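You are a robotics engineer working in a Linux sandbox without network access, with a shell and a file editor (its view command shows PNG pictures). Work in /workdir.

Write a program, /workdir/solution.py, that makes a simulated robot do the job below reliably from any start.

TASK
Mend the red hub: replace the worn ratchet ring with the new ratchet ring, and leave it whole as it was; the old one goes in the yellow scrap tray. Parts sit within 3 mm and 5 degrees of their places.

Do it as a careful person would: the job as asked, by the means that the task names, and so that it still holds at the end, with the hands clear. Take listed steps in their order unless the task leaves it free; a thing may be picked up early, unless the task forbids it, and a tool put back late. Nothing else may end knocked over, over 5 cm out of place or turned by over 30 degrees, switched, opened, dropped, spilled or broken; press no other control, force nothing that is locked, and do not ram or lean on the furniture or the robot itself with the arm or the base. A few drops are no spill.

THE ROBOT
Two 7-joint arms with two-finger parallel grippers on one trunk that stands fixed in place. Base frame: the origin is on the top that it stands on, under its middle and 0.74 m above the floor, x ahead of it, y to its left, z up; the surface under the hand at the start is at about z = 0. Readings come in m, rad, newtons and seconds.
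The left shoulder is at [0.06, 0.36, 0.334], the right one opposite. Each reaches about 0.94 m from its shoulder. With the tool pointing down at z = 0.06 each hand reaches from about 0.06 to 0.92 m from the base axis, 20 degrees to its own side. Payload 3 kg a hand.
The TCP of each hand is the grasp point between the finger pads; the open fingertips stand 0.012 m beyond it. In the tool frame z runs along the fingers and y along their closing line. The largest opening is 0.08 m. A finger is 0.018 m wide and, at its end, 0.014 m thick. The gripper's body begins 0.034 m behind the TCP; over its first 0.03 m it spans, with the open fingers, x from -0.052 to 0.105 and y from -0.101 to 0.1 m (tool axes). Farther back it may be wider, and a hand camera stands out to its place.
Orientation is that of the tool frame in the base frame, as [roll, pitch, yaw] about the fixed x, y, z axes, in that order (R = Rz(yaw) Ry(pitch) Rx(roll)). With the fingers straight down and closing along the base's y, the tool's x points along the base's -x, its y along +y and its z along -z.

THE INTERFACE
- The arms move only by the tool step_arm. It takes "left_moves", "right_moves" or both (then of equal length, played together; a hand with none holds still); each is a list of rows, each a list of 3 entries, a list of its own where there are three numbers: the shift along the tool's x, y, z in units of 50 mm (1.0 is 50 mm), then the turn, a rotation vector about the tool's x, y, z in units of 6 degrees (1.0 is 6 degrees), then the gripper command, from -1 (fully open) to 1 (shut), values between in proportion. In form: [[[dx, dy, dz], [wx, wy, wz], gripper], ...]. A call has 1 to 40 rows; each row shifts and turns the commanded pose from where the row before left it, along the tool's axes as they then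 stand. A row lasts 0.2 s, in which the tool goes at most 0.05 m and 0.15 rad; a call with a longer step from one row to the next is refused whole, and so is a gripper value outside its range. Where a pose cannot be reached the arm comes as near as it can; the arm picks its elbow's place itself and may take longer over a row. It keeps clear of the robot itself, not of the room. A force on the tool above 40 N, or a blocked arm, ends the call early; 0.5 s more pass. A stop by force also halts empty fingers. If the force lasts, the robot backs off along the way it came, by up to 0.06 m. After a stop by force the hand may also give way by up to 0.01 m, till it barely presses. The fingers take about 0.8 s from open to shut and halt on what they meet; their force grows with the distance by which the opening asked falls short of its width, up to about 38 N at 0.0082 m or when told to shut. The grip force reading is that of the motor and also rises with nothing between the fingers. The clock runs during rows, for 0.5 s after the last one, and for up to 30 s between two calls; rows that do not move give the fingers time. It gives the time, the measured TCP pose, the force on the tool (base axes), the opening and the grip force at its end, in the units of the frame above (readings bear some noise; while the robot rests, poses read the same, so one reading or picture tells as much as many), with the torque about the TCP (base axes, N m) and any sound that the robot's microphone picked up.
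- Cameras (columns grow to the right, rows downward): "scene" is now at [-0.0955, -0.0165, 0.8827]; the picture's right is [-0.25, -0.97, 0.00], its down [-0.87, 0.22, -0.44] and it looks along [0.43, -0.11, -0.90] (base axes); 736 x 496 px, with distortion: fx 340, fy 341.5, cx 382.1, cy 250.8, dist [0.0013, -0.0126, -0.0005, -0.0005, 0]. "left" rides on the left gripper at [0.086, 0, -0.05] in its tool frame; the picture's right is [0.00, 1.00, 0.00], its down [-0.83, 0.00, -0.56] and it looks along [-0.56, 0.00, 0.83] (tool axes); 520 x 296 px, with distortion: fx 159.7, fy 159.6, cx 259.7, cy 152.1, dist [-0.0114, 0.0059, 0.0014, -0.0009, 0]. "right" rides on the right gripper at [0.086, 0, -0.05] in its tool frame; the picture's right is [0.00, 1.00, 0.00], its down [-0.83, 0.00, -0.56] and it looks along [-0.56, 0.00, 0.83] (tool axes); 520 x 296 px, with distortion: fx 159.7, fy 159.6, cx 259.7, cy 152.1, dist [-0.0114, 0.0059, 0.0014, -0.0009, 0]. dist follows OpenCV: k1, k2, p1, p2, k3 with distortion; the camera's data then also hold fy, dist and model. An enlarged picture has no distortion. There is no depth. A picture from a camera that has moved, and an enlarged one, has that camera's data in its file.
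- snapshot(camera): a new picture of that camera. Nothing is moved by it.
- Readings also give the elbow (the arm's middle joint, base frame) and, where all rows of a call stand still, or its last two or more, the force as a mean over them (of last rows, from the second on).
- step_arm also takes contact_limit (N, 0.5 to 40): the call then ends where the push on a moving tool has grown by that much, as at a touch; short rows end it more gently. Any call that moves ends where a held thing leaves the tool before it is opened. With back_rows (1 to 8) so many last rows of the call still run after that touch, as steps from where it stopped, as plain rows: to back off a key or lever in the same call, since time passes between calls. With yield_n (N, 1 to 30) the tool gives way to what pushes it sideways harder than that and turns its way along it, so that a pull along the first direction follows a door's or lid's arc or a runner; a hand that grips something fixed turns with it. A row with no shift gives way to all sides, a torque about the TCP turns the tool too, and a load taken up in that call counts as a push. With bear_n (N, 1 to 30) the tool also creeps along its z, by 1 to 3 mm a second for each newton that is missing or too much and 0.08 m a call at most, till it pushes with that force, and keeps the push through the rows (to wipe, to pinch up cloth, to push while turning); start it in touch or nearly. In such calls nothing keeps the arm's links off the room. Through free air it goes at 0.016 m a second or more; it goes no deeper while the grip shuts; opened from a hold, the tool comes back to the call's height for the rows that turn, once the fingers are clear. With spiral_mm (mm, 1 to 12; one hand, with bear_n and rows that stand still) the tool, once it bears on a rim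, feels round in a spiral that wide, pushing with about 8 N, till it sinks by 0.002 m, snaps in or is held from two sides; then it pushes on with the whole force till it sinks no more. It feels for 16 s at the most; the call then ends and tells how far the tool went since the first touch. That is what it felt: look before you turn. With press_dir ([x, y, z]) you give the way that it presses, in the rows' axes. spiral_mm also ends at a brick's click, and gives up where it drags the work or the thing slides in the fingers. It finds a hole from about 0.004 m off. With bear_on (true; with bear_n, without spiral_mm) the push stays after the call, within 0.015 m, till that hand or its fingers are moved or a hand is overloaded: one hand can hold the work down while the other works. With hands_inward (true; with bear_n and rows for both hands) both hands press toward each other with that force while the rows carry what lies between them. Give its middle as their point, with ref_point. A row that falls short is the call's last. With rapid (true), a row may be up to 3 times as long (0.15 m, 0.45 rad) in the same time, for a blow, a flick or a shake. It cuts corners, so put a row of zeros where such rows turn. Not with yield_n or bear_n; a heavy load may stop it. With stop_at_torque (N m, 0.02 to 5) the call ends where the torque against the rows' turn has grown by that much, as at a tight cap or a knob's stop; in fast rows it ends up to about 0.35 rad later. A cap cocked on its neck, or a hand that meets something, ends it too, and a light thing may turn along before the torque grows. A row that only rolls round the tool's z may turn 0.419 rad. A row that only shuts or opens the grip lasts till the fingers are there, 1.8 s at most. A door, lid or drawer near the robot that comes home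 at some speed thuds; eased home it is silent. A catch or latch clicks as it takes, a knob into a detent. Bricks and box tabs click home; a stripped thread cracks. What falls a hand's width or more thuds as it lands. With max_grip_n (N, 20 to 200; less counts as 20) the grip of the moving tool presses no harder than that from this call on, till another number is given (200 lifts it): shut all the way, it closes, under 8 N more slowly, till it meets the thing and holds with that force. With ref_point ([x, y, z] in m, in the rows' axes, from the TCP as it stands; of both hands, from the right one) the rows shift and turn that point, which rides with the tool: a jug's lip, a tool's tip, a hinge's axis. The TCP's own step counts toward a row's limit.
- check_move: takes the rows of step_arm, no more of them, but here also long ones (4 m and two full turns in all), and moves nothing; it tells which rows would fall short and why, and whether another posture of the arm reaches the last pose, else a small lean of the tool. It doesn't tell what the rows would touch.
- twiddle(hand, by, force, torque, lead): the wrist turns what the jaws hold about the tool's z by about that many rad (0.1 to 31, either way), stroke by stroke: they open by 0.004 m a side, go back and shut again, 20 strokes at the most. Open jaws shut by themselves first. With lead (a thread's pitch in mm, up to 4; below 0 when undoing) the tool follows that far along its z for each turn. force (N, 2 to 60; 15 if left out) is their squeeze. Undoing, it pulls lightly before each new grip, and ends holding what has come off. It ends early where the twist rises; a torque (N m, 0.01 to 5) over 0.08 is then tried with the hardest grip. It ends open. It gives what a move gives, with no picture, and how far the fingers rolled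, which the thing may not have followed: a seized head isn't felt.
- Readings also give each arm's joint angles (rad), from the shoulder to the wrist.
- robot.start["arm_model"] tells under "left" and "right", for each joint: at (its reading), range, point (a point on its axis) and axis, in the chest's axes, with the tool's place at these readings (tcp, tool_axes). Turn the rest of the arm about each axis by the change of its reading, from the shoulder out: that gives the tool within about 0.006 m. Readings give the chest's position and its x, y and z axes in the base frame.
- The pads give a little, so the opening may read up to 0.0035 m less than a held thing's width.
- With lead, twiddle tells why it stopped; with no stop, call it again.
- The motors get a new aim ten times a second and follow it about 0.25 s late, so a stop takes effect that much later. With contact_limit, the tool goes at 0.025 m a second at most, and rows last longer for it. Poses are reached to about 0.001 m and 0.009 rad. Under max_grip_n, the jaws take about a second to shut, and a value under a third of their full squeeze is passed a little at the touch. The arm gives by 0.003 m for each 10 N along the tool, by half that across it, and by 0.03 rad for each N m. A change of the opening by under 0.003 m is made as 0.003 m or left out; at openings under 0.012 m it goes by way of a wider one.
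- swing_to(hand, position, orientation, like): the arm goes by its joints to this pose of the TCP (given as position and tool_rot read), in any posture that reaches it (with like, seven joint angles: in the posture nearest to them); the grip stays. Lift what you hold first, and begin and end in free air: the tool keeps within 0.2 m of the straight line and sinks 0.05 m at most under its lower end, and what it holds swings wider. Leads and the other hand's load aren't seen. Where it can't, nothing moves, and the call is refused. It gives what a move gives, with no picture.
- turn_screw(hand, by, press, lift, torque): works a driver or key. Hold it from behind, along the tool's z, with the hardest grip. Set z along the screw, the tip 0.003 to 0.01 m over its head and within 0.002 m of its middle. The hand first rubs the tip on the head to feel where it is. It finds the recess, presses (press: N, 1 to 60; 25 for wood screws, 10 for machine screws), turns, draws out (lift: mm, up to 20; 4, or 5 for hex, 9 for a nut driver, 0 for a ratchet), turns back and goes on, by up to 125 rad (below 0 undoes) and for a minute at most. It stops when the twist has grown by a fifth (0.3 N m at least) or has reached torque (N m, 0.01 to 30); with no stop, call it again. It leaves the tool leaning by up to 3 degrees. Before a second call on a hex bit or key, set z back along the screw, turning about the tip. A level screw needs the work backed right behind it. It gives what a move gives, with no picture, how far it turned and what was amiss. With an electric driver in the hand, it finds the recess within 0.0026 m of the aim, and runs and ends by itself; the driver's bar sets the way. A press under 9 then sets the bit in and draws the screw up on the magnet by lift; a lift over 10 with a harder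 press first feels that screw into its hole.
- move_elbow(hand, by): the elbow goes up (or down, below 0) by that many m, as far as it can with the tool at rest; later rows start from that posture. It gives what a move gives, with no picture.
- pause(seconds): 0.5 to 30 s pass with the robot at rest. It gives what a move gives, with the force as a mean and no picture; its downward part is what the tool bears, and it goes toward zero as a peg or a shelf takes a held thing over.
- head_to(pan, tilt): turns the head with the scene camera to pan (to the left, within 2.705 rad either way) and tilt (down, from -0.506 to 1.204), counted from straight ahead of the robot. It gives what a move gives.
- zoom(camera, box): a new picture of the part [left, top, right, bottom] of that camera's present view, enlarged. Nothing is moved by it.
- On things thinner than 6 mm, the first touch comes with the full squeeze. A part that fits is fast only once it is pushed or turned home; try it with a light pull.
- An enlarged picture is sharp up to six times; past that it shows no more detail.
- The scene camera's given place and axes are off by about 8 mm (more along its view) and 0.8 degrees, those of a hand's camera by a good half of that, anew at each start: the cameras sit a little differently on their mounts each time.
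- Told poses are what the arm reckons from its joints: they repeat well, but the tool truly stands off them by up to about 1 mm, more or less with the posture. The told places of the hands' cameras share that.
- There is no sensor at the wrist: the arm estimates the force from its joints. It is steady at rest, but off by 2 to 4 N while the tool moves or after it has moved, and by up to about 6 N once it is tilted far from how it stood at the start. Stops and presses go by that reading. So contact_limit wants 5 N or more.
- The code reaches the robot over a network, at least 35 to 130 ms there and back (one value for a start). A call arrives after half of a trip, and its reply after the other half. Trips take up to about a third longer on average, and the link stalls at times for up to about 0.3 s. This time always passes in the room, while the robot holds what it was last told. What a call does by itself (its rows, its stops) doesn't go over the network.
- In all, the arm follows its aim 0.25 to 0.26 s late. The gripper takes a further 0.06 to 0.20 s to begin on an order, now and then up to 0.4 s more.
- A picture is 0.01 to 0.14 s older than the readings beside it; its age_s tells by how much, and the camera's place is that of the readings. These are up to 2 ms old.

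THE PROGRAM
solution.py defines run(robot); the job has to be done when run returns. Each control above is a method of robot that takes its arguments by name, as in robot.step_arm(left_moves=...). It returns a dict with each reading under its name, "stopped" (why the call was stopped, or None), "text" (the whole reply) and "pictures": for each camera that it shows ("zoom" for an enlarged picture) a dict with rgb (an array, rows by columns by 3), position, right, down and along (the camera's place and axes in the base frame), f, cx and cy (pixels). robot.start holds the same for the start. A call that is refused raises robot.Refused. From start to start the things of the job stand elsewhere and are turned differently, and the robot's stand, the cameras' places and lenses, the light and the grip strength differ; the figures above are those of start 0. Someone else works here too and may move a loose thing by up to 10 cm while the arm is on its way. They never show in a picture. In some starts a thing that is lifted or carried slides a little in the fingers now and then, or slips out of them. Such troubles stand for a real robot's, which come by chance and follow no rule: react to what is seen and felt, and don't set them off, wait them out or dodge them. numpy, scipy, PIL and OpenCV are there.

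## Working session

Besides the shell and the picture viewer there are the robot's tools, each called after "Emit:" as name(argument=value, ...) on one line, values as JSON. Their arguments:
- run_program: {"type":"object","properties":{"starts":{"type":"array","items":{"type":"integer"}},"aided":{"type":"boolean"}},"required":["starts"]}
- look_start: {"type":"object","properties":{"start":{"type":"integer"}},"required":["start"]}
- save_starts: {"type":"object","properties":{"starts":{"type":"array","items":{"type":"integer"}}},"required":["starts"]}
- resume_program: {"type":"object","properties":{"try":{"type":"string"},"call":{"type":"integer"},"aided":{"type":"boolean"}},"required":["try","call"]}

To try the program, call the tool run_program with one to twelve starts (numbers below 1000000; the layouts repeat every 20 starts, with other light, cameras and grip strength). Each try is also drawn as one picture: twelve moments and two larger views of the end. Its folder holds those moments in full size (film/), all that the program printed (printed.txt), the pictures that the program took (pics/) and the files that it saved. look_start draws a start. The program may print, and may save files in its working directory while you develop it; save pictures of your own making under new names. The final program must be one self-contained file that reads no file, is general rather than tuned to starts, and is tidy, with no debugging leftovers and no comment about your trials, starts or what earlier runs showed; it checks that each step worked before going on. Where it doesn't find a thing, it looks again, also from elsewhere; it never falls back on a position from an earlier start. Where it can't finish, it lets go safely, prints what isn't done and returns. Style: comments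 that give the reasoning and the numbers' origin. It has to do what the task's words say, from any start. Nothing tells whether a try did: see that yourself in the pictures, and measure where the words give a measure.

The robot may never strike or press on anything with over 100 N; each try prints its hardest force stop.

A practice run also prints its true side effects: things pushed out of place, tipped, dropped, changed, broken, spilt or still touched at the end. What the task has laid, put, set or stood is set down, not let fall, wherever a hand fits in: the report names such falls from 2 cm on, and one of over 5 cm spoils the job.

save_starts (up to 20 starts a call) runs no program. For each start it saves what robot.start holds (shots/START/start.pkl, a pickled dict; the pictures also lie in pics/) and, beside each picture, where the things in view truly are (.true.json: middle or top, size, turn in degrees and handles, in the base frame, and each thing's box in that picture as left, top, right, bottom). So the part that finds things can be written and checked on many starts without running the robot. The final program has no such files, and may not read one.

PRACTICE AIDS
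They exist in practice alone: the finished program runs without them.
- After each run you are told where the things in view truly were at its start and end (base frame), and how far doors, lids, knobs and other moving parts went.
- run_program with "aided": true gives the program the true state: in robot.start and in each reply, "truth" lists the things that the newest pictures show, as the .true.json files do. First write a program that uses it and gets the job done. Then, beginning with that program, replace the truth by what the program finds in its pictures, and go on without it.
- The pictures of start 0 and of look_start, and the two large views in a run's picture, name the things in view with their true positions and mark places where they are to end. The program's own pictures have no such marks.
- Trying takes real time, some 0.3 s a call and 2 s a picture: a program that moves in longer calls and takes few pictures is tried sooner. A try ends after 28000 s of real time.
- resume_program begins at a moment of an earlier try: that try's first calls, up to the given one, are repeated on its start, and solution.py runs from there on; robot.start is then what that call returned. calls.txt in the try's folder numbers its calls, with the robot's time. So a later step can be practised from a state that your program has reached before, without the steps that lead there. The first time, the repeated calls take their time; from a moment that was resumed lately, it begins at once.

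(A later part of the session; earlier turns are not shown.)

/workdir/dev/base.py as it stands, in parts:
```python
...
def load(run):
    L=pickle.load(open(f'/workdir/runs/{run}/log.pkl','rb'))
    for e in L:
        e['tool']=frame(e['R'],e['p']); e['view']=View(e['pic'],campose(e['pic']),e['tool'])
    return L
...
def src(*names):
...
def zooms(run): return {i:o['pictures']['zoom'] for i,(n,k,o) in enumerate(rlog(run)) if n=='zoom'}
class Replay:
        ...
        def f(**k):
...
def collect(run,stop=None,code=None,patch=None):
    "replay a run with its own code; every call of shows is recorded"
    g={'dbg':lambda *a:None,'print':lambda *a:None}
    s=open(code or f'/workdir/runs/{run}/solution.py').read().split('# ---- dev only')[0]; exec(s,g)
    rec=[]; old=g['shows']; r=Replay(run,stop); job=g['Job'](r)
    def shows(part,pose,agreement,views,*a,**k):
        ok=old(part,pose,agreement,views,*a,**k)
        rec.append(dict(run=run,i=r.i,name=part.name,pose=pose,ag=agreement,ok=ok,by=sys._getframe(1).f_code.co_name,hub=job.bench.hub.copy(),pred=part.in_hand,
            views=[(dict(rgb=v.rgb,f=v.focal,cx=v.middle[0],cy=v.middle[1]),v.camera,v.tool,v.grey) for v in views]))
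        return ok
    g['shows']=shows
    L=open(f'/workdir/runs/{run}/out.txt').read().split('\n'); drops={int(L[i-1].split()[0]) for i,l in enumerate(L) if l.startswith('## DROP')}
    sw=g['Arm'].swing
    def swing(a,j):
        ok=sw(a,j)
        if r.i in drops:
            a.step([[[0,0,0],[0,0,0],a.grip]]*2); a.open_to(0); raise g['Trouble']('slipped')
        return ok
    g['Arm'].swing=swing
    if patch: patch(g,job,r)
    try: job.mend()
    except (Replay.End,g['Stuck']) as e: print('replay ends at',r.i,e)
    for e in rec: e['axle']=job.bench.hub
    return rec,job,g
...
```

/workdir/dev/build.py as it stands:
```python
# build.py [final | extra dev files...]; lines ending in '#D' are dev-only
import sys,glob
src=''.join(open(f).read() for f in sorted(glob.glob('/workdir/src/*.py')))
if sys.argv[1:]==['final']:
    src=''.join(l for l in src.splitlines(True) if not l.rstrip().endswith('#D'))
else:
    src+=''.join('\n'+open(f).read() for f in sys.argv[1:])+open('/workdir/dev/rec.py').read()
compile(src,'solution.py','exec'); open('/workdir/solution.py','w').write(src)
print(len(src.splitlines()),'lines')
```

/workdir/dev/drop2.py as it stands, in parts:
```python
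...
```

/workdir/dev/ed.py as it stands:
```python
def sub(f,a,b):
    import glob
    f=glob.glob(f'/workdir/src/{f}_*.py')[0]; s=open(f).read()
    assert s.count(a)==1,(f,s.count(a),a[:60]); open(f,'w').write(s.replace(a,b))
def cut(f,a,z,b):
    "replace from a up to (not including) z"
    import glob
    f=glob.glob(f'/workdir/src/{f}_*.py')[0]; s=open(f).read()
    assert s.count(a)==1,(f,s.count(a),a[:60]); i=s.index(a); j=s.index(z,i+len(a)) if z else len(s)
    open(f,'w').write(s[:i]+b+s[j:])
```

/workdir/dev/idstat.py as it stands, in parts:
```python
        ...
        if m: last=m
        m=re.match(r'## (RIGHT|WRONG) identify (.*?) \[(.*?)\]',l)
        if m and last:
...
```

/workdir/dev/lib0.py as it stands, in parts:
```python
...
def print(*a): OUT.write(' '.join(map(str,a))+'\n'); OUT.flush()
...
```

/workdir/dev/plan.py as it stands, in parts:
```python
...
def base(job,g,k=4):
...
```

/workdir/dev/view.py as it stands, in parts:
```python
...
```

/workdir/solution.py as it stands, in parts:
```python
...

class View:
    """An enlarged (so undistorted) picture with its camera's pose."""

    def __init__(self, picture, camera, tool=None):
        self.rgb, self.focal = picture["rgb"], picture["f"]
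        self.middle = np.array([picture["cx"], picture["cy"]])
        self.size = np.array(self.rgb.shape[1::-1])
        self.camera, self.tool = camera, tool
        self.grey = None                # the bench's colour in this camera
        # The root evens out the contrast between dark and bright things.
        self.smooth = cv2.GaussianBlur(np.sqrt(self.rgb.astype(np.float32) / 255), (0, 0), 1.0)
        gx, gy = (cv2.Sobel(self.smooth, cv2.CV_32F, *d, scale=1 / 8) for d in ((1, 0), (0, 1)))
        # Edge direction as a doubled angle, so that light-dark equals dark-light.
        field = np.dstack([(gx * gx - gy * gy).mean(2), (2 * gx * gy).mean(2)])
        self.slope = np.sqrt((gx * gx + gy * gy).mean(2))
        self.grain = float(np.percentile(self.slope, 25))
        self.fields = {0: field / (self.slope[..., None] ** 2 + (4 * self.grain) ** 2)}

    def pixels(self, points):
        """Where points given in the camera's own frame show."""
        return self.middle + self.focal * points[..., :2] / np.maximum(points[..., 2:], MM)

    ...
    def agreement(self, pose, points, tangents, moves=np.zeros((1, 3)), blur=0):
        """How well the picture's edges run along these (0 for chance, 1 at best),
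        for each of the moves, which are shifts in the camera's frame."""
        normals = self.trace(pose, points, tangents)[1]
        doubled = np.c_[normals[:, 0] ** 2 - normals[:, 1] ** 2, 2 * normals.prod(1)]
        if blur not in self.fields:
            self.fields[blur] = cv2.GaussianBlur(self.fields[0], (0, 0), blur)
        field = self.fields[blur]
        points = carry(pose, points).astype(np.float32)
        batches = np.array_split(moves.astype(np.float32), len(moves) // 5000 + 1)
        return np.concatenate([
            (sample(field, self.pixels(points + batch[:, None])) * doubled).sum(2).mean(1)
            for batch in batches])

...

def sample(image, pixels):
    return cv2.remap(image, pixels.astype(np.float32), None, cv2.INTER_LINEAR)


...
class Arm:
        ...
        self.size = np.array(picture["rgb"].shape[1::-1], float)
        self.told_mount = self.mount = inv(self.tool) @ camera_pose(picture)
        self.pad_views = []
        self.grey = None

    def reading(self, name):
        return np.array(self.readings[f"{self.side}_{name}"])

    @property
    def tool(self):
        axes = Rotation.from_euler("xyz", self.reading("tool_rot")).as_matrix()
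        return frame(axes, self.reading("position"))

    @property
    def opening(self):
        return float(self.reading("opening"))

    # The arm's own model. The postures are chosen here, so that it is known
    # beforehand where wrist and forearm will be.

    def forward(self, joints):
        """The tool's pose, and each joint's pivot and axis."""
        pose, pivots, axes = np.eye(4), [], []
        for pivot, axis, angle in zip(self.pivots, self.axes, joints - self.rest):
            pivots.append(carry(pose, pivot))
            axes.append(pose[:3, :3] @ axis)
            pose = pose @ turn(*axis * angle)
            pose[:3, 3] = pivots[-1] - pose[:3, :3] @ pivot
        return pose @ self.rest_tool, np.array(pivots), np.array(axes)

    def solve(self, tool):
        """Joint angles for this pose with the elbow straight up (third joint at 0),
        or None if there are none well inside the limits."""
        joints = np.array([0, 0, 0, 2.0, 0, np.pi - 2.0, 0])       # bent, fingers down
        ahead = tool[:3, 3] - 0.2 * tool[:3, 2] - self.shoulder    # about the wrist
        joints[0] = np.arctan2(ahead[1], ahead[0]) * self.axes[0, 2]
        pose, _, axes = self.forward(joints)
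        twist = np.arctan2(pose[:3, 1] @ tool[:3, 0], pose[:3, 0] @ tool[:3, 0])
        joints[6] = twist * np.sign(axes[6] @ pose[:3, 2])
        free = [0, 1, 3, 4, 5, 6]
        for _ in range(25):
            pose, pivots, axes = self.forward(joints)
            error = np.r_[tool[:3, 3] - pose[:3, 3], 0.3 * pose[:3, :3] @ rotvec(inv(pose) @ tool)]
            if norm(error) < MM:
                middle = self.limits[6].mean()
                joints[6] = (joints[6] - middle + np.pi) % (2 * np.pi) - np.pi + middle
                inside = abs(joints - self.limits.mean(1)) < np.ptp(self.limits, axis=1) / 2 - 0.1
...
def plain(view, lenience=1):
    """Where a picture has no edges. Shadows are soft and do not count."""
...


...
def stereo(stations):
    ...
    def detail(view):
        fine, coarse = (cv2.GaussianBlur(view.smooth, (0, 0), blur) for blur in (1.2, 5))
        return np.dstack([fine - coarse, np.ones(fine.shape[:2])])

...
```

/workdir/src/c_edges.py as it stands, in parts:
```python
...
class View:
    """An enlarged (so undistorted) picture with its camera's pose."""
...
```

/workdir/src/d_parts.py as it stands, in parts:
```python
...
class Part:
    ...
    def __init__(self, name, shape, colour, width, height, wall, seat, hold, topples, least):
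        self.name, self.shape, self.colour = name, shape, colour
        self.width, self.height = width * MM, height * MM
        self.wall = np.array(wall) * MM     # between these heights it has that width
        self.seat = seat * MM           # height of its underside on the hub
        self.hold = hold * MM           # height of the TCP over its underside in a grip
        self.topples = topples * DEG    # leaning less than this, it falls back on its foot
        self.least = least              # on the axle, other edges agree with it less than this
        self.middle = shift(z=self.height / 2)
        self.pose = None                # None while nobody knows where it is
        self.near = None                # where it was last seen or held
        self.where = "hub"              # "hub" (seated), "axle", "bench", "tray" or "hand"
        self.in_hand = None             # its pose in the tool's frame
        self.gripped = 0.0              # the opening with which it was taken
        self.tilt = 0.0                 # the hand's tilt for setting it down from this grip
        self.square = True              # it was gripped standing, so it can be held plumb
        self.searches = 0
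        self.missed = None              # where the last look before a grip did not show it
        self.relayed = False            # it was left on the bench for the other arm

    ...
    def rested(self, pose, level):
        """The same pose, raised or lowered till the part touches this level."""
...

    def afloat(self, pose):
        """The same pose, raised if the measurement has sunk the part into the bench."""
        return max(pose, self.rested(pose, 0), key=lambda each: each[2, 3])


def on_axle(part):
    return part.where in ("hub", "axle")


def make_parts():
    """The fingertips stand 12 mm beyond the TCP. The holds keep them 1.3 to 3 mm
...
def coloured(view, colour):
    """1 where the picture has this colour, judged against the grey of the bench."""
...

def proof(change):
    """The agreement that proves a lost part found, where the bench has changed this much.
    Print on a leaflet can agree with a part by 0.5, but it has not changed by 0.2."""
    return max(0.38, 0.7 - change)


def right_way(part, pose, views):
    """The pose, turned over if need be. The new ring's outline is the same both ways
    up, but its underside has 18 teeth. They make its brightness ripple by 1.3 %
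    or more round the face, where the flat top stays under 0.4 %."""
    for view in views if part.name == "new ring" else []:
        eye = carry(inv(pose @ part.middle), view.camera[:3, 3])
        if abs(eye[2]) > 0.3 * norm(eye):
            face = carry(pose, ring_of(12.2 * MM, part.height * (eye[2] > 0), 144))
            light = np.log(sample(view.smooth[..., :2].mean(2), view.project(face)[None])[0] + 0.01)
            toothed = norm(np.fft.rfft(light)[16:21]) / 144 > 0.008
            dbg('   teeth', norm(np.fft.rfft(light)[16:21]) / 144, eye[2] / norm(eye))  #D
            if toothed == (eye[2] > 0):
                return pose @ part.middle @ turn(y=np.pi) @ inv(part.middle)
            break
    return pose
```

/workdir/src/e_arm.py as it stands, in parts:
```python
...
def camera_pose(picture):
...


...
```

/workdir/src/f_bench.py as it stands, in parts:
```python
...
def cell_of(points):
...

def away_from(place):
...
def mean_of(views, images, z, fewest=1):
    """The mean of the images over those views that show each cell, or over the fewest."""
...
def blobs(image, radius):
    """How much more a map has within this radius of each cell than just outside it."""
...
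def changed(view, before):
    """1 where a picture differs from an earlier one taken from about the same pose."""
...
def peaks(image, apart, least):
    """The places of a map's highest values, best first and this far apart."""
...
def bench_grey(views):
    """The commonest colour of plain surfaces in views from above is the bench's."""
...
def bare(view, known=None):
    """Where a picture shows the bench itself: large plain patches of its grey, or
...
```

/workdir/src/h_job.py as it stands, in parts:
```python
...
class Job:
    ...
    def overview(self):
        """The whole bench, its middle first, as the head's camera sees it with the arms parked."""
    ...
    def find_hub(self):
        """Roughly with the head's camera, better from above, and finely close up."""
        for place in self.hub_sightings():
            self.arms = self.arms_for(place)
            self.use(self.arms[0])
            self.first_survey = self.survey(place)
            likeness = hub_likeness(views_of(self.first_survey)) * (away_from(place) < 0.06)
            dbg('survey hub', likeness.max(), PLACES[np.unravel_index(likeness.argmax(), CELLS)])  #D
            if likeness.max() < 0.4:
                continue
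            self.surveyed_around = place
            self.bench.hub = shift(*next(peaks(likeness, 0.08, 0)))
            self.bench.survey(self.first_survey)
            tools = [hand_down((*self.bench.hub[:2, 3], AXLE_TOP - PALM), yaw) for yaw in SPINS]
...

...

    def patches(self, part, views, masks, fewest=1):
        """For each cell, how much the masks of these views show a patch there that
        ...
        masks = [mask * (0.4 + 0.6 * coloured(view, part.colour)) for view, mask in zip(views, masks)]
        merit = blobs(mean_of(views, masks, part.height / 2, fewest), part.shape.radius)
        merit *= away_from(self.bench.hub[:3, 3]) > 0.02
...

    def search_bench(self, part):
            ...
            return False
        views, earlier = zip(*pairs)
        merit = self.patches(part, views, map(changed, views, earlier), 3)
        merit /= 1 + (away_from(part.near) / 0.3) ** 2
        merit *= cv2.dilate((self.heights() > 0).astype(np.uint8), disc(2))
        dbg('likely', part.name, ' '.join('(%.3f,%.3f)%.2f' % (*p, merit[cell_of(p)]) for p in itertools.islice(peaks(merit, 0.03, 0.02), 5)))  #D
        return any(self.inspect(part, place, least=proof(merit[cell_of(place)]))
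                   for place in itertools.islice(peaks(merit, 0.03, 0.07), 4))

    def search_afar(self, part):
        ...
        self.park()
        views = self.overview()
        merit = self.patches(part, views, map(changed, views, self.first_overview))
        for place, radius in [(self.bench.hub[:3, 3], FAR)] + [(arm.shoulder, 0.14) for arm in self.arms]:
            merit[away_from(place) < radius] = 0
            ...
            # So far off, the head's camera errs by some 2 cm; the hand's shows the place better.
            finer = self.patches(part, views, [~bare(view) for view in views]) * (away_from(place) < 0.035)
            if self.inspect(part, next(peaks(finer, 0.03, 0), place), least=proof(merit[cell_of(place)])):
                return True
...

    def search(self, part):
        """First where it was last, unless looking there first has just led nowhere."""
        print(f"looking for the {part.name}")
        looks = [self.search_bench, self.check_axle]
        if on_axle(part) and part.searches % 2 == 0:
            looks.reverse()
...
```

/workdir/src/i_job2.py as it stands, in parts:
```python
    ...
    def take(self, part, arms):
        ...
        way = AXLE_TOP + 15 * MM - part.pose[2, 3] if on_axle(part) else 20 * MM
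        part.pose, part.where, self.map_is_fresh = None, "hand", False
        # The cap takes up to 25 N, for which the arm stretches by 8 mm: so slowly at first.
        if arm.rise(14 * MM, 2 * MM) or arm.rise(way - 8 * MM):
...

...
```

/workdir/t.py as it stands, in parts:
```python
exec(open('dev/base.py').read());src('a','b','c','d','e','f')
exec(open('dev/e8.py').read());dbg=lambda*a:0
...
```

```bash
cd /workdir && cat > dev/merit.py <<'EOF'
exec(open('dev/base.py').read())
dbg=lambda *a:None
src('a','b','c','d','e','f','g')
import itertools,re,os
PN={p.name:p for p in make_parts()}
for run in sys.argv[1:]:
    if not os.path.exists(f'runs/{run}/log.pkl'): continue
    Z=zooms(run); L=open(f'runs/{run}/out.txt').read().split('\n'); n=0; first=None
    def last20(n):
        ids=[i for i in Z if i<=n][-20:]; vs=[View(Z[i],camera_pose(Z[i])) for i in ids]; g=bench_grey(vs)
        for v in vs: v.grey=g
        return vs
    for k,l in enumerate(L):
        m=re.match(r'  (\d+) ',l)
        if m: n=int(m[1])
        if l.startswith('survey hub'): first=last20(n); hub=np.array([float(x) for x in re.findall(r'\[(.*)\]',l)[0].split()])
        m=re.match(r'likely (.*?) \(',l)
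        if m:
            part=PN[m[1]]; t=next((re.search(r'true \[(.*?)\]',x) for x in L[k:] if 'identify '+m[1] in x and 'true' in x),None)
            if not t: continue
            true=np.array(eval(t[1])); vs=last20(n)
            before=[min(first,key=lambda f:norm(f.camera-v.camera)+norm(f.middle-v.middle)*.001) for v in vs]
            ch=[changed(v,b)*(0.4+0.6*coloured(v,part.colour)) for v,b in zip(vs,before)]; out=[]
            for masks in (ch,[c*~bare(v) for c,v in zip(ch,vs)]):
                me=blobs(mean_of(vs,masks,part.height/2,3),part.shape.radius)*(away_from(hub)>.02)
                out.append('true %.2f others '%(me*(away_from(true)<.012)).max()+' '.join('%.2f'%me[cell_of(p)] for p in itertools.islice(peaks(me*(away_from(true)>.03),.03,0),6)))
            print(run[-3:],n,part.name[:6],' | '.join(out))
EOF
python3 dev/merit.py 031_start14{7,8,9} 031_start15{0,1,2,3,4} 029_start137 029_start144 2>&1 | tail -40
```

```text
147 184 freehu true 0.46 others 0.25 0.22 0.20 0.05 0.05 0.04 | true 0.54 others 0.25 0.21 0.07 0.05 0.05 0.04
147 558 end ca true 0.75 others 0.59 0.22 0.10 0.10 0.10 0.10 | true 0.77 others 0.22 0.10 0.10 0.10 0.10 0.09
148 305 spring true 0.68 others 0.67 0.62 0.50 0.39 0.38 0.32 | true 0.68 others 0.62 0.37 0.36 0.32 0.24 0.24
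148 420 end ca true 0.58 others 0.63 0.29 0.22 0.21 0.21 0.20 | true 0.60 others 0.29 0.25 0.25 0.24 0.23 0.22
149 154 end ca true 0.35 others 0.23 0.21 0.21 0.18 0.18 0.18 | true 0.36 others 0.24 0.23 0.18 0.18 0.18 0.18
149 253 spring true 0.57 others 0.43 0.42 0.34 0.25 0.23 0.22 | true 0.60 others 0.44 0.37 0.28 0.27 0.24 0.23
150 144 end ca true 0.71 others 0.30 0.26 0.22 0.20 0.20 0.19 | true 0.72 others 0.30 0.26 0.25 0.23 0.21 0.20
150 580 spring true 0.83 others 0.71 0.70 0.50 0.38 0.36 0.31 | true 0.85 others 0.71 0.40 0.36 0.32 0.31 0.25
150 651 spring true 0.00 others 0.75 0.71 0.51 0.39 0.38 0.33 | true 0.00 others 0.76 0.42 0.37 0.34 0.33 0.25
150 702 spring true 0.00 others 0.74 0.70 0.50 0.38 0.35 0.34 | true 0.00 others 0.75 0.42 0.35 0.34 0.34 0.25
150 765 spring true 0.00 others 0.73 0.70 0.50 0.40 0.35 0.32 | true -0.00 others 0.74 0.43 0.35 0.32 0.30 0.24
150 860 spring true 0.00 others 0.74 0.72 0.50 0.40 0.37 0.23 | true 0.00 others 0.75 0.43 0.36 0.31 0.23 0.18
150 919 spring true 0.00 others 0.73 0.72 0.51 0.40 0.37 0.35 | true 0.00 others 0.74 0.44 0.36 0.35 0.30 0.25
152 147 end ca true 0.69 others 0.30 0.24 0.20 0.19 0.19 0.19 | true 0.70 others 0.30 0.24 0.22 0.21 0.21 0.20
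153 150 end ca true 0.65 others 0.24 0.20 0.18 0.18 0.18 0.18 | true 0.68 others 0.24 0.23 0.23 0.20 0.18 0.18
153 256 spring true 0.77 others 0.62 0.39 0.37 0.31 0.27 0.23 | true 0.77 others 0.70 0.43 0.39 0.24 0.23 0.22
153 341 worn r true 0.00 others 0.29 0.27 0.18 0.17 0.14 0.13 | true 0.00 others 0.29 0.28 0.21 0.16 0.14 0.13
154 150 end ca true 0.76 others 0.26 0.21 0.20 0.20 0.19 0.19 | true 0.80 others 0.27 0.26 0.26 0.25 0.21 0.20
154 527 end ca true 0.78 others 0.51 0.24 0.22 0.21 0.20 0.19 | true 0.80 others 0.27 0.27 0.24 0.23 0.22 0.20
137 325 freehu true 0.39 others 0.17 0.15 0.14 0.13 0.13 0.12 | true 0.42 others 0.17 0.15 0.15 0.13 0.13 0.13
137 574 worn r true 0.31 others 0.19 0.16 0.11 0.10 0.10 0.09 | true 0.35 others 0.23 0.20 0.11 0.11 0.10 0.09
137 695 worn r true 0.30 others 0.24 0.23 0.18 0.18 0.16 0.12 | true 0.32 others 0.24 0.23 0.19 0.18 0.15 0.12
137 1004 freehu true 0.30 others 0.22 0.20 0.20 0.17 0.17 0.16 | true 0.34 others 0.20 0.20 0.17 0.17 0.16 0.15
137 1118 freehu true 0.22 others 0.23 0.22 0.20 0.19 0.17 0.15 | true 0.25 others 0.23 0.20 0.19 0.17 0.15 0.13
137 1224 end ca true 0.24 others 0.62 0.37 0.27 0.24 0.24 0.20 | true 0.24 others 0.35 0.28 0.28 0.27 0.23 0.22
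137 1329 end ca true 0.48 others 0.64 0.56 0.49 0.49 0.45 0.44 | true 0.49 others 0.59 0.47 0.46 0.45 0.44 0.40
137 1401 end ca true 0.37 others 0.61 0.55 0.49 0.48 0.44 0.44 | true 0.39 others 0.56 0.45 0.45 0.43 0.43 0.36
144 139 end ca true 0.36 others 0.21 0.21 0.20 0.20 0.20 0.19 | true 0.37 others 0.25 0.22 0.21 0.20 0.20 0.20
144 369 worn r true 0.36 others 0.31 0.28 0.22 0.17 0.17 0.16 | true 0.40 others 0.31 0.28 0.24 0.17 0.13 0.09
144 500 spring true 0.52 others 0.56 0.47 0.46 0.36 0.27 0.26 | true 0.61 others 0.56 0.42 0.32 0.26 0.21 0.21
```

```bash
cd /workdir && cat > /tmp/e.py <<'EOF'
exec(open('dev/ed.py').read())
cut('h','    def patches(self','        merit = blobs(','''    def patches(self, part, views, earlier=(), fewest=1):
        """For each cell, how much these views show a patch there that may be the part: of its
        size, best in its colour, neither a shadow nor another part, and not in earlier views."""
        masks = [~bare(view) * (0.4 + 0.6 * coloured(view, part.colour)) for view in views]
        for mask, view, before in zip(masks, views, earlier):
            mask *= changed(view, before)
''')
sub('h','''        views, earlier = zip(*pairs)
        merit = self.patches(part, views, map(changed, views, earlier), 3)
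        merit /= 1 + (away_from(part.near) / 0.3) ** 2
''','''        merit = self.patches(part, *zip(*pairs), fewest=3) / (1 + (away_from(part.near) / 0.3) ** 2)
''')
sub('h','''        views = self.overview()
        merit = self.patches(part, views, map(changed, views, self.first_overview))
''','''        merit = self.patches(part, self.overview(), self.first_overview)
''')
sub('h','self.patches(part, views, [~bare(view) for view in views])','self.patches(part, views)')
sub('h','''place), least=proof(merit[cell_of(place)])):''','''place), least=part.proof(merit[cell_of(place)])):''')
sub('h','''place, least=proof(merit[cell_of(place)]))''','''place, least=part.proof(merit[cell_of(place)]))''')
cut('d','def proof(change):','def right_way(','')
sub('d','''        return max(pose, self.rested(pose, 0), key=lambda each: each[2, 3])
''','''        return max(pose, self.rested(pose, 0), key=lambda each: each[2, 3])

    def proof(self, change):
        """The agreement that proves the part found, where the bench has changed this much.
        Print on a leaflet can agree by 0.5, but has not changed by 0.2. Other things agree
        by up to 0.46. So may the part if it is half hidden, which later searches allow for."""
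        return max(0.38 if self.searches > 1 else 0.47, 0.7 - change)
''')
sub('d','''        self.searches = 0
''','''        self.searches = 0               # for it, since it was last gripped
''')
sub('h','''        """First where it was last, unless looking there first has just led nowhere."""''','''        """First where it was last, unless the search before this one has led nowhere."""''')
sub('h','if on_axle(part) and part.searches % 2 == 0:','if on_axle(part) != (part.searches > 0):')
sub('i','''        part.pose, part.where, self.map_is_fresh = None, "hand", False
''','''        part.pose, part.where, part.searches = None, "hand", 0
        self.map_is_fresh = False
''')
EOF
python3 /tmp/e.py; python3 dev/build.py dev/drop.py dev/drop2.py; awk 'length>110 {print FILENAME": "FNR": "length}' src/*.py | head -20; grep -h "WRONG\|MISSED" runs/031*/out.txt | cut -c1-110 | grep -v spring
```

```text
2067 lines
src/e_arm.py: 78: 111
src/h_job.py: 219: 117
src/h_job.py: 469: 146
src/h_job.py: 479: 144
src/h_job.py: 485: 111
src/i_job2.py: 126: 142
## MISSED identify new ring ([0.31, 0.035, 0.124], 0)
## MISSED identify new ring ([0.31, 0.035, 0.124], 0)
## MISSED identify new ring ([0.31, 0.035, 0.124], 0)
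## MISSED identify new ring ([0.31, 0.035, 0.124], 0)
## MISSED identify end cap ([0.31, -0.215, 0.17], 0)
## MISSED identify end cap ([0.31, -0.215, 0.17], 0)
## MISSED identify end cap ([0.31, -0.215, 0.17], 0)
## WRONG identify worn ring [ 2.4  0.1 -3.1] lean 0 true [0.412, -0.337, 0.009] 0
## MISSED identify worn ring ([0.31, -0.115, 0.124], 0)
## MISSED identify worn ring None
## MISSED identify worn ring None
## MISSED identify worn ring None
## MISSED identify end cap ([0.31, -0.115, 0.17], 0)
## MISSED identify end cap ([0.31, -0.115, 0.17], 0)
## MISSED identify end cap ([0.31, -0.115, 0.17], 0)
## MISSED identify worn ring ([0.31, -0.215, 0.124], 0)
## MISSED identify worn ring None
## MISSED identify worn ring None
## MISSED identify worn ring None
## MISSED identify new ring ([0.31, -0.115, 0.124], 0)
## MISSED identify new ring ([0.31, -0.115, 0.124], 0)
## MISSED identify new ring ([0.31, -0.115, 0.124], 0)
## MISSED identify new ring ([0.31, -0.115, 0.124], 0)
## MISSED check end cap ([0.344, -0.012, 0.008], 0)
```

Emit:
run_program(starts=[155,156,157,158,159,160,161,162,163,165], aided=true)

```text
start 155: the program ran to its end; ended at 971 s after 631 calls; force stops 0; side effects: none; picture: runs/032_start155/film.png
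truly, at the start (base frame, m): new ratchet ring middle [0.222, -0.273, 0.005], turned 162.0 degrees; black freehub body middle [0.31, -0.265, 0.14], turned -90.0 degrees; axle end cap middle [0.31, -0.265, 0.168], turned -90.0 degrees; scrap top [0.42, -0.41, 0.004], turned -90.0 degrees; seventeen-tooth sprocket middle [0.331, -0.535, 0.046], turned 180.0 degrees; bike computer middle [0.49, -0.01, 0.009], turned -90.0 degrees
truly, at the end (base frame, m): black freehub body middle [0.31, -0.265, 0.14], turned -179.0 degrees; axle end cap middle [0.31, -0.265, 0.168], turned -121.0 degrees; worn ratchet ring middle [0.42, -0.42, 0.009], turned -88.0 degrees; scrap top [0.42, -0.41, 0.004], turned -90.0 degrees
the part slipped out of the fingers
looking for the end cap
the part slipped out of the fingers
looking for the freehub body
the part slipped out of the fingers
looking for the worn ring
the part slipped out of the fingers
looking for the spring
the part slipped out of the fingers
looking for the freehub body
The hub is mended, and the worn ring lies in the scrap tray.

start 156: the program ran to its end; ended at 1258 s after 844 calls; force stops 0; side effects: none; picture: runs/032_start156/film.png
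truly, at the start (base frame, m): new ratchet ring middle [0.19, -0.135, 0.005], turned -43.0 degrees; black freehub body middle [0.31, -0.165, 0.14], turned -90.0 degrees; axle end cap middle [0.31, -0.165, 0.168], turned -90.0 degrees; scrap top [0.42, -0.31, 0.004], turned -90.0 degrees; twenty-one-tooth sprocket middle [0.332, -0.475, 0.054], turned 180.0 degrees; sprocket cluster middle [0.33, -0.556, 0.072], turned 90.0 degrees; seventeen-tooth sprocket middle [0.331, -0.435, 0.046], turned 180.0 degrees; fifteen-tooth sprocket middle [0.33, -0.514, 0.042], turned -90.0 degrees; nineteen-tooth sprocket middle [0.332, -0.595, 0.05], turned 180.0 degrees; hub service leaflet middle [0.609, -0.199, 0.133], turned -88.0 degrees; sprocket holder middle [0.33, -0.515, 0.019], turned -90.0 degrees
truly, at the end (base frame, m): black freehub body middle [0.31, -0.165, 0.14], turned -108.0 degrees; axle end cap middle [0.31, -0.165, 0.168], turned -81.0 degrees; worn ratchet ring middle [0.438, -0.268, 0.009], turned -90.0 degrees; scrap top [0.42, -0.31, 0.004], turned -90.0 degrees
the part slipped out of the fingers
looking for the end cap
the part slipped out of the fingers
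looking for the end cap
the part slipped out of the fingers
looking for the freehub body
the part slipped out of the fingers
looking for the freehub body
the part slipped out of the fingers
looking for the worn ring
the worn ring was not found
looking for the worn ring
the part slipped out of the fingers
looking for the spring
the part slipped out of the fingers
looking for the freehub body
The hub is mended, and the worn ring lies in the scrap tray.

start 157: the program did not end by itself; ended at 508 s after 364 calls; force stops 0; side effects: none; picture: runs/032_start157/film.png
truly, at the start (base frame, m): new ratchet ring middle [0.205, -0.152, 0.005], turned 124.0 degrees; black freehub body middle [0.31, -0.265, 0.14], turned -90.0 degrees; axle end cap middle [0.31, -0.265, 0.168], turned -90.0 degrees; scrap top [0.42, -0.41, 0.004], turned -90.0 degrees; bike computer middle [0.49, -0.01, 0.009], turned -90.0 degrees; short silver riser middle [0.38, -0.01, 0.005], turned -90.0 degrees; hub service leaflet middle [0.618, -0.316, 0.133], turned -91.0 degrees; seventeen-tooth sprocket middle [0.331, -0.535, 0.046], turned 180.0 degrees; twenty-one-tooth sprocket middle [0.332, -0.575, 0.054], turned 180.0 degrees; grey arm pad middle [0.39, 0.077, 0.011], turned -90.0 degrees; sprocket cluster middle [0.33, -0.656, 0.072], turned 90.0 degrees; yellow scrap tray middle [0.42, -0.41, 0.015], turned -90.0 degrees
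truly, at the end (base frame, m): new ratchet ring middle [0.31, -0.265, 0.124], turned 119.0 degrees; ratchet spring middle [0.512, -0.169, 0.004], turned -118.0 degrees; black freehub body middle [0.294, -0.405, 0.02], turned -14.0 degrees; axle end cap middle [0.292, -0.136, 0.008], turned -135.0 degrees; worn ratchet ring middle [0.407, -0.386, 0.009], turned -22.0 degrees; scrap top [0.42, -0.41, 0.004], turned -90.0 degrees; seventeen-tooth sprocket middle [0.331, -0.535, 0.046], turned 180.0 degrees; twenty-one-tooth sprocket middle [0.332, -0.575, 0.054], turned 180.0 degrees; yellow scrap tray middle [0.42, -0.41, 0.015], turned -90.0 degrees; fifteen-tooth sprocket middle [0.33, -0.614, 0.042], turned -90.0 degrees; sprocket cluster middle [0.33, -0.656, 0.072], turned 90.0 degrees
the part slipped out of the fingers
looking for the end cap
the part slipped out of the fingers
looking for the freehub body
the part slipped out of the fingers
looking for the new ring
the spring is no longer where it was
looking for the spring

start 158: the program ran to its end; ended at 799 s after 591 calls; force stops 0; side effects: none; picture: runs/032_start158/film.png
truly, at the start (base frame, m): new ratchet ring middle [0.142, 0.15, 0.005], turned 126.0 degrees; black freehub body middle [0.31, 0.035, 0.14], turned -90.0 degrees; axle end cap middle [0.31, 0.035, 0.168], turned -90.0 degrees; scrap top [0.42, -0.11, 0.004], turned -90.0 degrees; hub service leaflet middle [0.604, -0.002, 0.133], turned -94.0 degrees; bike computer middle [0.49, 0.29, 0.009], turned -90.0 degrees; yellow scrap tray middle [0.42, -0.11, 0.015], turned -90.0 degrees; grey arm pad middle [0.39, 0.377, 0.011], turned -90.0 degrees; twenty-one-tooth sprocket middle [0.332, -0.275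, 0.054], turned 180.0 degrees; seventeen-tooth sprocket middle [0.331, -0.235, 0.046], turned 180.0 degrees; short silver riser middle [0.38, 0.29, 0.005], turned -90.0 degrees; sprocket cluster middle [0.33, -0.356, 0.072], turned 90.0 degrees
truly, at the end (base frame, m): black freehub body middle [0.31, 0.035, 0.14], turned -81.0 degrees; axle end cap middle [0.31, 0.035, 0.168], turned -90.0 degrees; worn ratchet ring middle [0.419, -0.108, 0.009], turned -90.0 degrees; scrap top [0.42, -0.11, 0.004], turned -90.0 degrees
the part slipped out of the fingers
looking for the spring
the part slipped out of the fingers
looking for the new ring
the part slipped out of the fingers
looking for the new ring
the part slipped out of the fingers
looking for the freehub body
The hub is mended, and the worn ring lies in the scrap tray.

start 159: the program ran to its end; ended at 738 s after 530 calls; force stops 0; side effects: none; picture: runs/032_start159/film.png
truly, at the start (base frame, m): new ratchet ring middle [0.264, 0.143, 0.005], turned -145.0 degrees; black freehub body middle [0.26, -0.015, 0.14], turned -90.0 degrees; axle end cap middle [0.26, -0.015, 0.168], turned -90.0 degrees; scrap top [0.37, -0.16, 0.004], turned -90.0 degrees; twenty-one-tooth sprocket middle [0.282, -0.325, 0.054], turned 180.0 degrees; seventeen-tooth sprocket middle [0.281, -0.285, 0.046], turned 180.0 degrees; hub service leaflet middle [0.574, -0.019, 0.133], turned -90.0 degrees; sprocket cluster middle [0.28, -0.406, 0.072], turned 90.0 degrees; yellow scrap tray middle [0.37, -0.16, 0.015], turned -90.0 degrees; fifteen-tooth sprocket middle [0.28, -0.365, 0.042], turned -90.0 degrees; bike computer middle [0.44, 0.24, 0.009], turned -90.0 degrees; nineteen-tooth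 sprocket middle [0.282, -0.445, 0.05], turned 180.0 degrees
truly, at the end (base frame, m): black freehub body middle [0.26, -0.015, 0.14], turned 0.0 degrees; axle end cap middle [0.26, -0.015, 0.168], turned -95.0 degrees; worn ratchet ring middle [0.368, -0.16, 0.009], turned -90.0 degrees; scrap top [0.37, -0.16, 0.004], turned -90.0 degrees
the part slipped out of the fingers
looking for the spring
the part slipped out of the fingers
looking for the spring
the fingers missed the new ring
looking for the new ring
the part slipped out of the fingers
looking for the new ring
the part slipped out of the fingers
looking for the new ring
The hub is mended, and the worn ring lies in the scrap tray.

start 160: the program ran to its end; ended at 593 s after 459 calls; force stops 0; side effects: none; picture: runs/032_start160/film.png
truly, at the start (base frame, m): new ratchet ring middle [0.217, -0.186, 0.005], turned -24.0 degrees; black freehub body middle [0.31, -0.165, 0.14], turned -90.0 degrees; axle end cap middle [0.31, -0.165, 0.168], turned -90.0 degrees; scrap top [0.42, -0.31, 0.004], turned -90.0 degrees; sprocket cluster middle [0.33, -0.556, 0.072], turned 90.0 degrees; twenty-one-tooth sprocket middle [0.332, -0.475, 0.054], turned 180.0 degrees; fifteen-tooth sprocket middle [0.33, -0.514, 0.042], turned -90.0 degrees; nineteen-tooth sprocket middle [0.332, -0.595, 0.05], turned 180.0 degrees; seventeen-tooth sprocket middle [0.331, -0.435, 0.046], turned 180.0 degrees; hub service leaflet middle [0.611, -0.221, 0.133], turned -85.0 degrees; sprocket holder middle [0.33, -0.515, 0.019], turned -90.0 degrees; bike computer middle [0.49, 0.09, 0.009], turned -90.0 degrees; short silver riser middle [0.38, 0.09, 0.005], turned -90.0 degrees
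truly, at the end (base frame, m): black freehub body middle [0.31, -0.165, 0.14], turned -90.0 degrees; axle end cap middle [0.31, -0.165, 0.168], turned -90.0 degrees; worn ratchet ring middle [0.416, -0.312, 0.009], turned -90.0 degrees; scrap top [0.42, -0.31, 0.004], turned -90.0 degrees
the part slipped out of the fingers
looking for the spring
the part slipped out of the fingers
looking for the new ring
the part slipped out of the fingers
looking for the spring
the part slipped out of the fingers
looking for the end cap
The hub is mended, and the worn ring lies in the scrap tray.

start 161: the program ran to its end; ended at 1046 s after 653 calls; force stops 0; side effects: none; picture: runs/032_start161/film.png
truly, at the start (base frame, m): new ratchet ring middle [0.362, -0.123, 0.005], turned 10.0 degrees; black freehub body middle [0.26, -0.215, 0.14], turned -90.0 degrees; axle end cap middle [0.26, -0.215, 0.168], turned -90.0 degrees; scrap top [0.37, -0.36, 0.004], turned -90.0 degrees; sprocket cluster middle [0.28, -0.606, 0.072], turned 90.0 degrees; twenty-one-tooth sprocket middle [0.282, -0.525, 0.054], turned 180.0 degrees; seventeen-tooth sprocket middle [0.281, -0.485, 0.046], turned 180.0 degrees; fifteen-tooth sprocket middle [0.28, -0.564, 0.042], turned -90.0 degrees; nineteen-tooth sprocket middle [0.282, -0.645, 0.05], turned 180.0 degrees; sprocket holder middle [0.28, -0.565, 0.019], turned -90.0 degrees; yellow scrap tray middle [0.37, -0.36, 0.015], turned -90.0 degrees; hub service leaflet middle [0.564, -0.238, 0.133], turned -98.0 degrees; cassette leaflet middle [0.584, -0.755, 0.133], turned -90.0 degrees; bike computer middle [0.44, 0.04, 0.009], turned -90.0 degrees
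truly, at the end (base frame, m): new ratchet ring middle [0.261, -0.215, 0.124], turned 41.0 degrees; black freehub body middle [0.26, -0.215, 0.14], turned -106.0 degrees; axle end cap middle [0.26, -0.215, 0.168], turned 165.0 degrees; worn ratchet ring middle [0.369, -0.36, 0.009], turned -90.0 degrees; scrap top [0.37, -0.36, 0.004], turned -90.0 degrees
the part slipped out of the fingers
looking for the spring
the part slipped out of the fingers
looking for the spring
the new ring is no longer where it was
looking for the new ring
the part slipped out of the fingers
looking for the new ring
the part slipped out of the fingers
looking for the new ring
the part slipped out of the fingers
looking for the freehub body
the part slipped out of the fingers
looking for the end cap
the part slipped out of the fingers
looking for the end cap
The hub is mended, and the worn ring lies in the scrap tray.

start 162: the program ran to its end; ended at 659 s after 527 calls; force stops 0; side effects: none; picture: runs/032_start162/film.png
truly, at the start (base frame, m): new ratchet ring middle [0.433, 0.129, 0.005], turned -129.0 degrees; black freehub body middle [0.31, 0.035, 0.14], turned -90.0 degrees; axle end cap middle [0.31, 0.035, 0.168], turned -90.0 degrees; scrap top [0.42, -0.11, 0.004], turned -90.0 degrees; hub service leaflet middle [0.625, -0.04, 0.133], turned -91.0 degrees; yellow scrap tray middle [0.42, -0.11, 0.015], turned -90.0 degrees; seventeen-tooth sprocket middle [0.331, -0.235, 0.046], turned 180.0 degrees; twenty-one-tooth sprocket middle [0.332, -0.275, 0.054], turned 180.0 degrees; bike computer middle [0.49, 0.29, 0.009], turned -90.0 degrees; sprocket cluster middle [0.33, -0.356, 0.072], turned 90.0 degrees; fifteen-tooth sprocket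 middle [0.33, -0.314, 0.042], turned -90.0 degrees; short silver riser middle [0.38, 0.29, 0.005], turned -90.0 degrees; grey arm pad middle [0.39, 0.377, 0.011], turned -90.0 degrees; sprocket holder middle [0.33, -0.315, 0.019], turned -90.0 degrees; nineteen-tooth sprocket middle [0.332, -0.395, 0.05], turned 180.0 degrees
truly, at the end (base frame, m): black freehub body middle [0.31, 0.035, 0.14], turned -92.0 degrees; axle end cap middle [0.31, 0.035, 0.168], turned -75.0 degrees; worn ratchet ring middle [0.414, -0.106, 0.009], turned -102.0 degrees; scrap top [0.42, -0.11, 0.004], turned -90.0 degrees
the part slipped out of the fingers
looking for the worn ring
the part slipped out of the fingers
looking for the worn ring
the part slipped out of the fingers
looking for the freehub body
the part slipped out of the fingers
looking for the end cap
the part slipped out of the fingers
looking for the end cap
The hub is mended, and the worn ring lies in the scrap tray.

start 163: the program ran to its end; ended at 994 s after 693 calls; force stops 0; side effects: none; picture: runs/032_start163/film.png
truly, at the start (base frame, m): new ratchet ring middle [0.218, -0.089, 0.005], turned -163.0 degrees; black freehub body middle [0.31, -0.215, 0.14], turned -90.0 degrees; axle end cap middle [0.31, -0.215, 0.168], turned -90.0 degrees; scrap top [0.42, -0.36, 0.004], turned -90.0 degrees; hub service leaflet middle [0.636, -0.233, 0.133], turned -91.0 degrees; bike computer middle [0.49, 0.04, 0.009], turned -90.0 degrees; short silver riser middle [0.38, 0.04, 0.005], turned -90.0 degrees; twenty-one-tooth sprocket middle [0.332, -0.525, 0.054], turned 180.0 degrees; seventeen-tooth sprocket middle [0.331, -0.485, 0.046], turned 180.0 degrees; sprocket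 cluster middle [0.33, -0.606, 0.072], turned 90.0 degrees; grey arm pad middle [0.39, 0.127, 0.011], turned -90.0 degrees; fifteen-tooth sprocket middle [0.33, -0.564, 0.042], turned -90.0 degrees
truly, at the end (base frame, m): black freehub body middle [0.31, -0.215, 0.14], turned -90.0 degrees; axle end cap middle [0.31, -0.215, 0.168], turned 150.0 degrees; worn ratchet ring middle [0.412, -0.336, 0.009], turned -134.0 degrees; scrap top [0.42, -0.36, 0.004], turned -90.0 degrees
the part slipped out of the fingers
looking for the freehub body
the part slipped out of the fingers
looking for the spring
the part slipped out of the fingers
looking for the new ring
the part slipped out of the fingers
looking for the new ring
the part slipped out of the fingers
looking for the spring
the part slipped out of the fingers
looking for the end cap
the part slipped out of the fingers
looking for the end cap
The hub is mended, and the worn ring lies in the scrap tray.

start 165: the program ran to its end; ended at 1145 s after 847 calls; force stops 0; side effects: none; picture: runs/032_start165/film.png
truly, at the start (base frame, m): new ratchet ring middle [0.168, -0.006, 0.005], turned 180.0 degrees; black freehub body middle [0.26, 0.085, 0.14], turned -90.0 degrees; axle end cap middle [0.26, 0.085, 0.168], turned -90.0 degrees; scrap top [0.37, -0.06, 0.004], turned -90.0 degrees; hub service leaflet middle [0.557, 0.004, 0.133], turned -83.0 degrees; bike computer middle [0.44, 0.34, 0.009], turned -90.0 degrees; cassette leaflet middle [0.584, -0.455, 0.133], turned -90.0 degrees
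truly, at the end (base frame, m): black freehub body middle [0.26, 0.085, 0.14], turned -8.0 degrees; axle end cap middle [0.26, 0.085, 0.168], turned -90.0 degrees; worn ratchet ring middle [0.366, -0.059, 0.009], turned -90.0 degrees; scrap top [0.37, -0.06, 0.004], turned -90.0 degrees
the part slipped out of the fingers
looking for the freehub body
the part slipped out of the fingers
looking for the worn ring
the part slipped out of the fingers
looking for the new ring
the part slipped out of the fingers
looking for the new ring
the part slipped out of the fingers
looking for the spring
the part slipped out of the fingers
looking for the freehub body
the freehub body was not found
looking for the freehub body
the part slipped out of the fingers
looking for the end cap
The hub is mended, and the worn ring lies in the scrap tray.
```

```bash
cd /workdir && python3 dev/build.py final; ls -la runs/032_start157 | head -14; tail -5 runs/032_start157/out.txt | cut -c1-200; tail -3 runs/032_start157/calls.txt; cat runs/032_start157/printed.txt | tail -3; free -g; nproc; ls -ld --time-style=full-iso runs/032*/out.txt
```

```text
1959 lines
total 1524
drwxr-xr-x   4 agent agent    4096 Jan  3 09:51 .
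drwxr-xr-x 140 agent agent    4096 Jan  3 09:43 ..
-rw-r--r--   1 agent agent    7082 Jan  1  1970 calls.txt
drwxr-xr-x   2 agent agent    4096 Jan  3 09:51 film
-rw-r--r--   1 agent agent 1381425 Jan  1  1970 film.png
-rw-r--r--   1 agent agent   25924 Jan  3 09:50 out.txt
drwxr-xr-x   2 agent agent   12288 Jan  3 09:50 pics
-rw-r--r--   1 agent agent     246 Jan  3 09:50 printed.txt
-rw-r--r--   1 agent agent  105269 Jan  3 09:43 solution.py
  360 swing l 508 [0.2584, -0.3627, 0.4057] [-0.2, 0.2, -1.1] 0.0384 [1.26, 0.58, -0.04] 
  361 zoom
  362 zoom
  363 zoom
  364 zoom
361 508.1 s zoom
362 508.2 s zoom
363 508.3 s zoom
looking for the new ring
the spring is no longer where it was
looking for the spring
               total        used        free      shared  buff/cache   available
Mem:               3           0           3           0           0           3
Swap:              0           0           0
2
-rw-r--r-- 1 agent agent 49095 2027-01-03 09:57:00.814253201 +0000 runs/032_start155/out.txt
-rw-r--r-- 1 agent agent 63346 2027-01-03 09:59:56.866261618 +0000 runs/032_start156/out.txt
-rw-r--r-- 1 agent agent 25924 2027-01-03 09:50:38.386234919 +0000 runs/032_start157/out.txt
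-rw-r--r-- 1 agent agent 44257 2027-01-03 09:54:58.362247347 +0000 runs/032_start158/out.txt
-rw-r--r-- 1 agent agent 41681 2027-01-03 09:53:10.250500319 +0000 runs/032_start159/out.txt
-rw-r--r-- 1 agent agent 34643 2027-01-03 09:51:55.750238617 +0000 runs/032_start160/out.txt
-rw-r--r-- 1 agent agent 49352 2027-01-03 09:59:20.074671519 +0000 runs/032_start161/out.txt
-rw-r--r-- 1 agent agent 38665 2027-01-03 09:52:22.682239905 +0000 runs/032_start162/out.txt
-rw-r--r-- 1 agent agent 52351 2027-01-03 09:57:05.874253443 +0000 runs/032_start163/out.txt
-rw-r--r-- 1 agent agent 59912 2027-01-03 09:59:15.483305867 +0000 runs/032_start165/out.txt
```

```bash
cd /workdir && cp solution.py /tmp/before.py && cat > /tmp/e.py <<'EOF'
exec(open('dev/ed.py').read())
cut('c','''        # The root evens out the contrast''','''    def pixels(self''','''
    @property
    @recent
    def smooth(self):
        """The root evens out the contrast between dark and bright things."""
        return cv2.GaussianBlur(np.sqrt(self.rgb.astype(np.float32) / 255), (0, 0), 1.0)

    def gradients(self):
        return (cv2.Sobel(self.smooth, cv2.CV_32F, *d, scale=1 / 8) for d in ((1, 0), (0, 1)))

    @property
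    @recent
    def slope(self):
        gx, gy = self.gradients()
        return np.sqrt((gx * gx + gy * gy).mean(2))

    @functools.cached_property
    def grain(self):
        """The slope that noise alone makes: a quarter of any picture is plain."""
        return float(np.percentile(self.slope, 25))

    @recent
    def field(self, blur):
        """Edge direction as a doubled angle, so that light-dark equals dark-light."""
        if blur:
            return cv2.GaussianBlur(self.field(0), (0, 0), blur)
        gx, gy = self.gradients()
        field = np.dstack([(gx * gx - gy * gy).mean(2), (2 * gx * gy).mean(2)])
        return field / (self.slope[..., None] ** 2 + (4 * self.grain) ** 2)

''')
sub('c','''        if blur not in self.fields:
            self.fields[blur] = cv2.GaussianBlur(self.fields[0], (0, 0), blur)
        field = self.fields[blur]
''','''        field = self.field(blur)
''')
sub('c','''class View:
''','''# What is worked out from a picture takes 4 MB, so it is kept only for those last used.
recent = functools.lru_cache(12)


class View:
''')
sub('f','np.dstack([fine - coarse, np.ones(fine.shape[:2])])','np.dstack([fine - coarse, np.ones_like(fine[..., 0])])')
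EOF
python3 /tmp/e.py; python3 dev/build.py final
python3 - <<'EOF'
old=open('/workdir/runs/030_start45/solution.py').read(); new=open('/workdir/solution.py').read()
a=new[new.index('# What is worked out'):new.index('def sample(')]
s=old[:old.index('class View:')]+a+old[old.index('def sample('):]
open('/tmp/mix.py','w').write(s.replace('np.ones(fine.shape[:2])','np.ones_like(fine[..., 0])'))
EOF
python3 dev/mem.py 030_start45 /tmp/mix.py
```

```text
1982 linesTraceback (most recent call last):
  File "/workdir/dev/mem.py", line 1, in <module>
    exec(open('dev/base.py').read())
    ~~~~^^^^^^^^^^^^^^^^^^^^^^^^^^^^
  File "<string>", line 9, in <module>
  File "<string>", line 65, in <module>
NameError: name 'functools' is not defined. Did you forget to import 'functools'?
```

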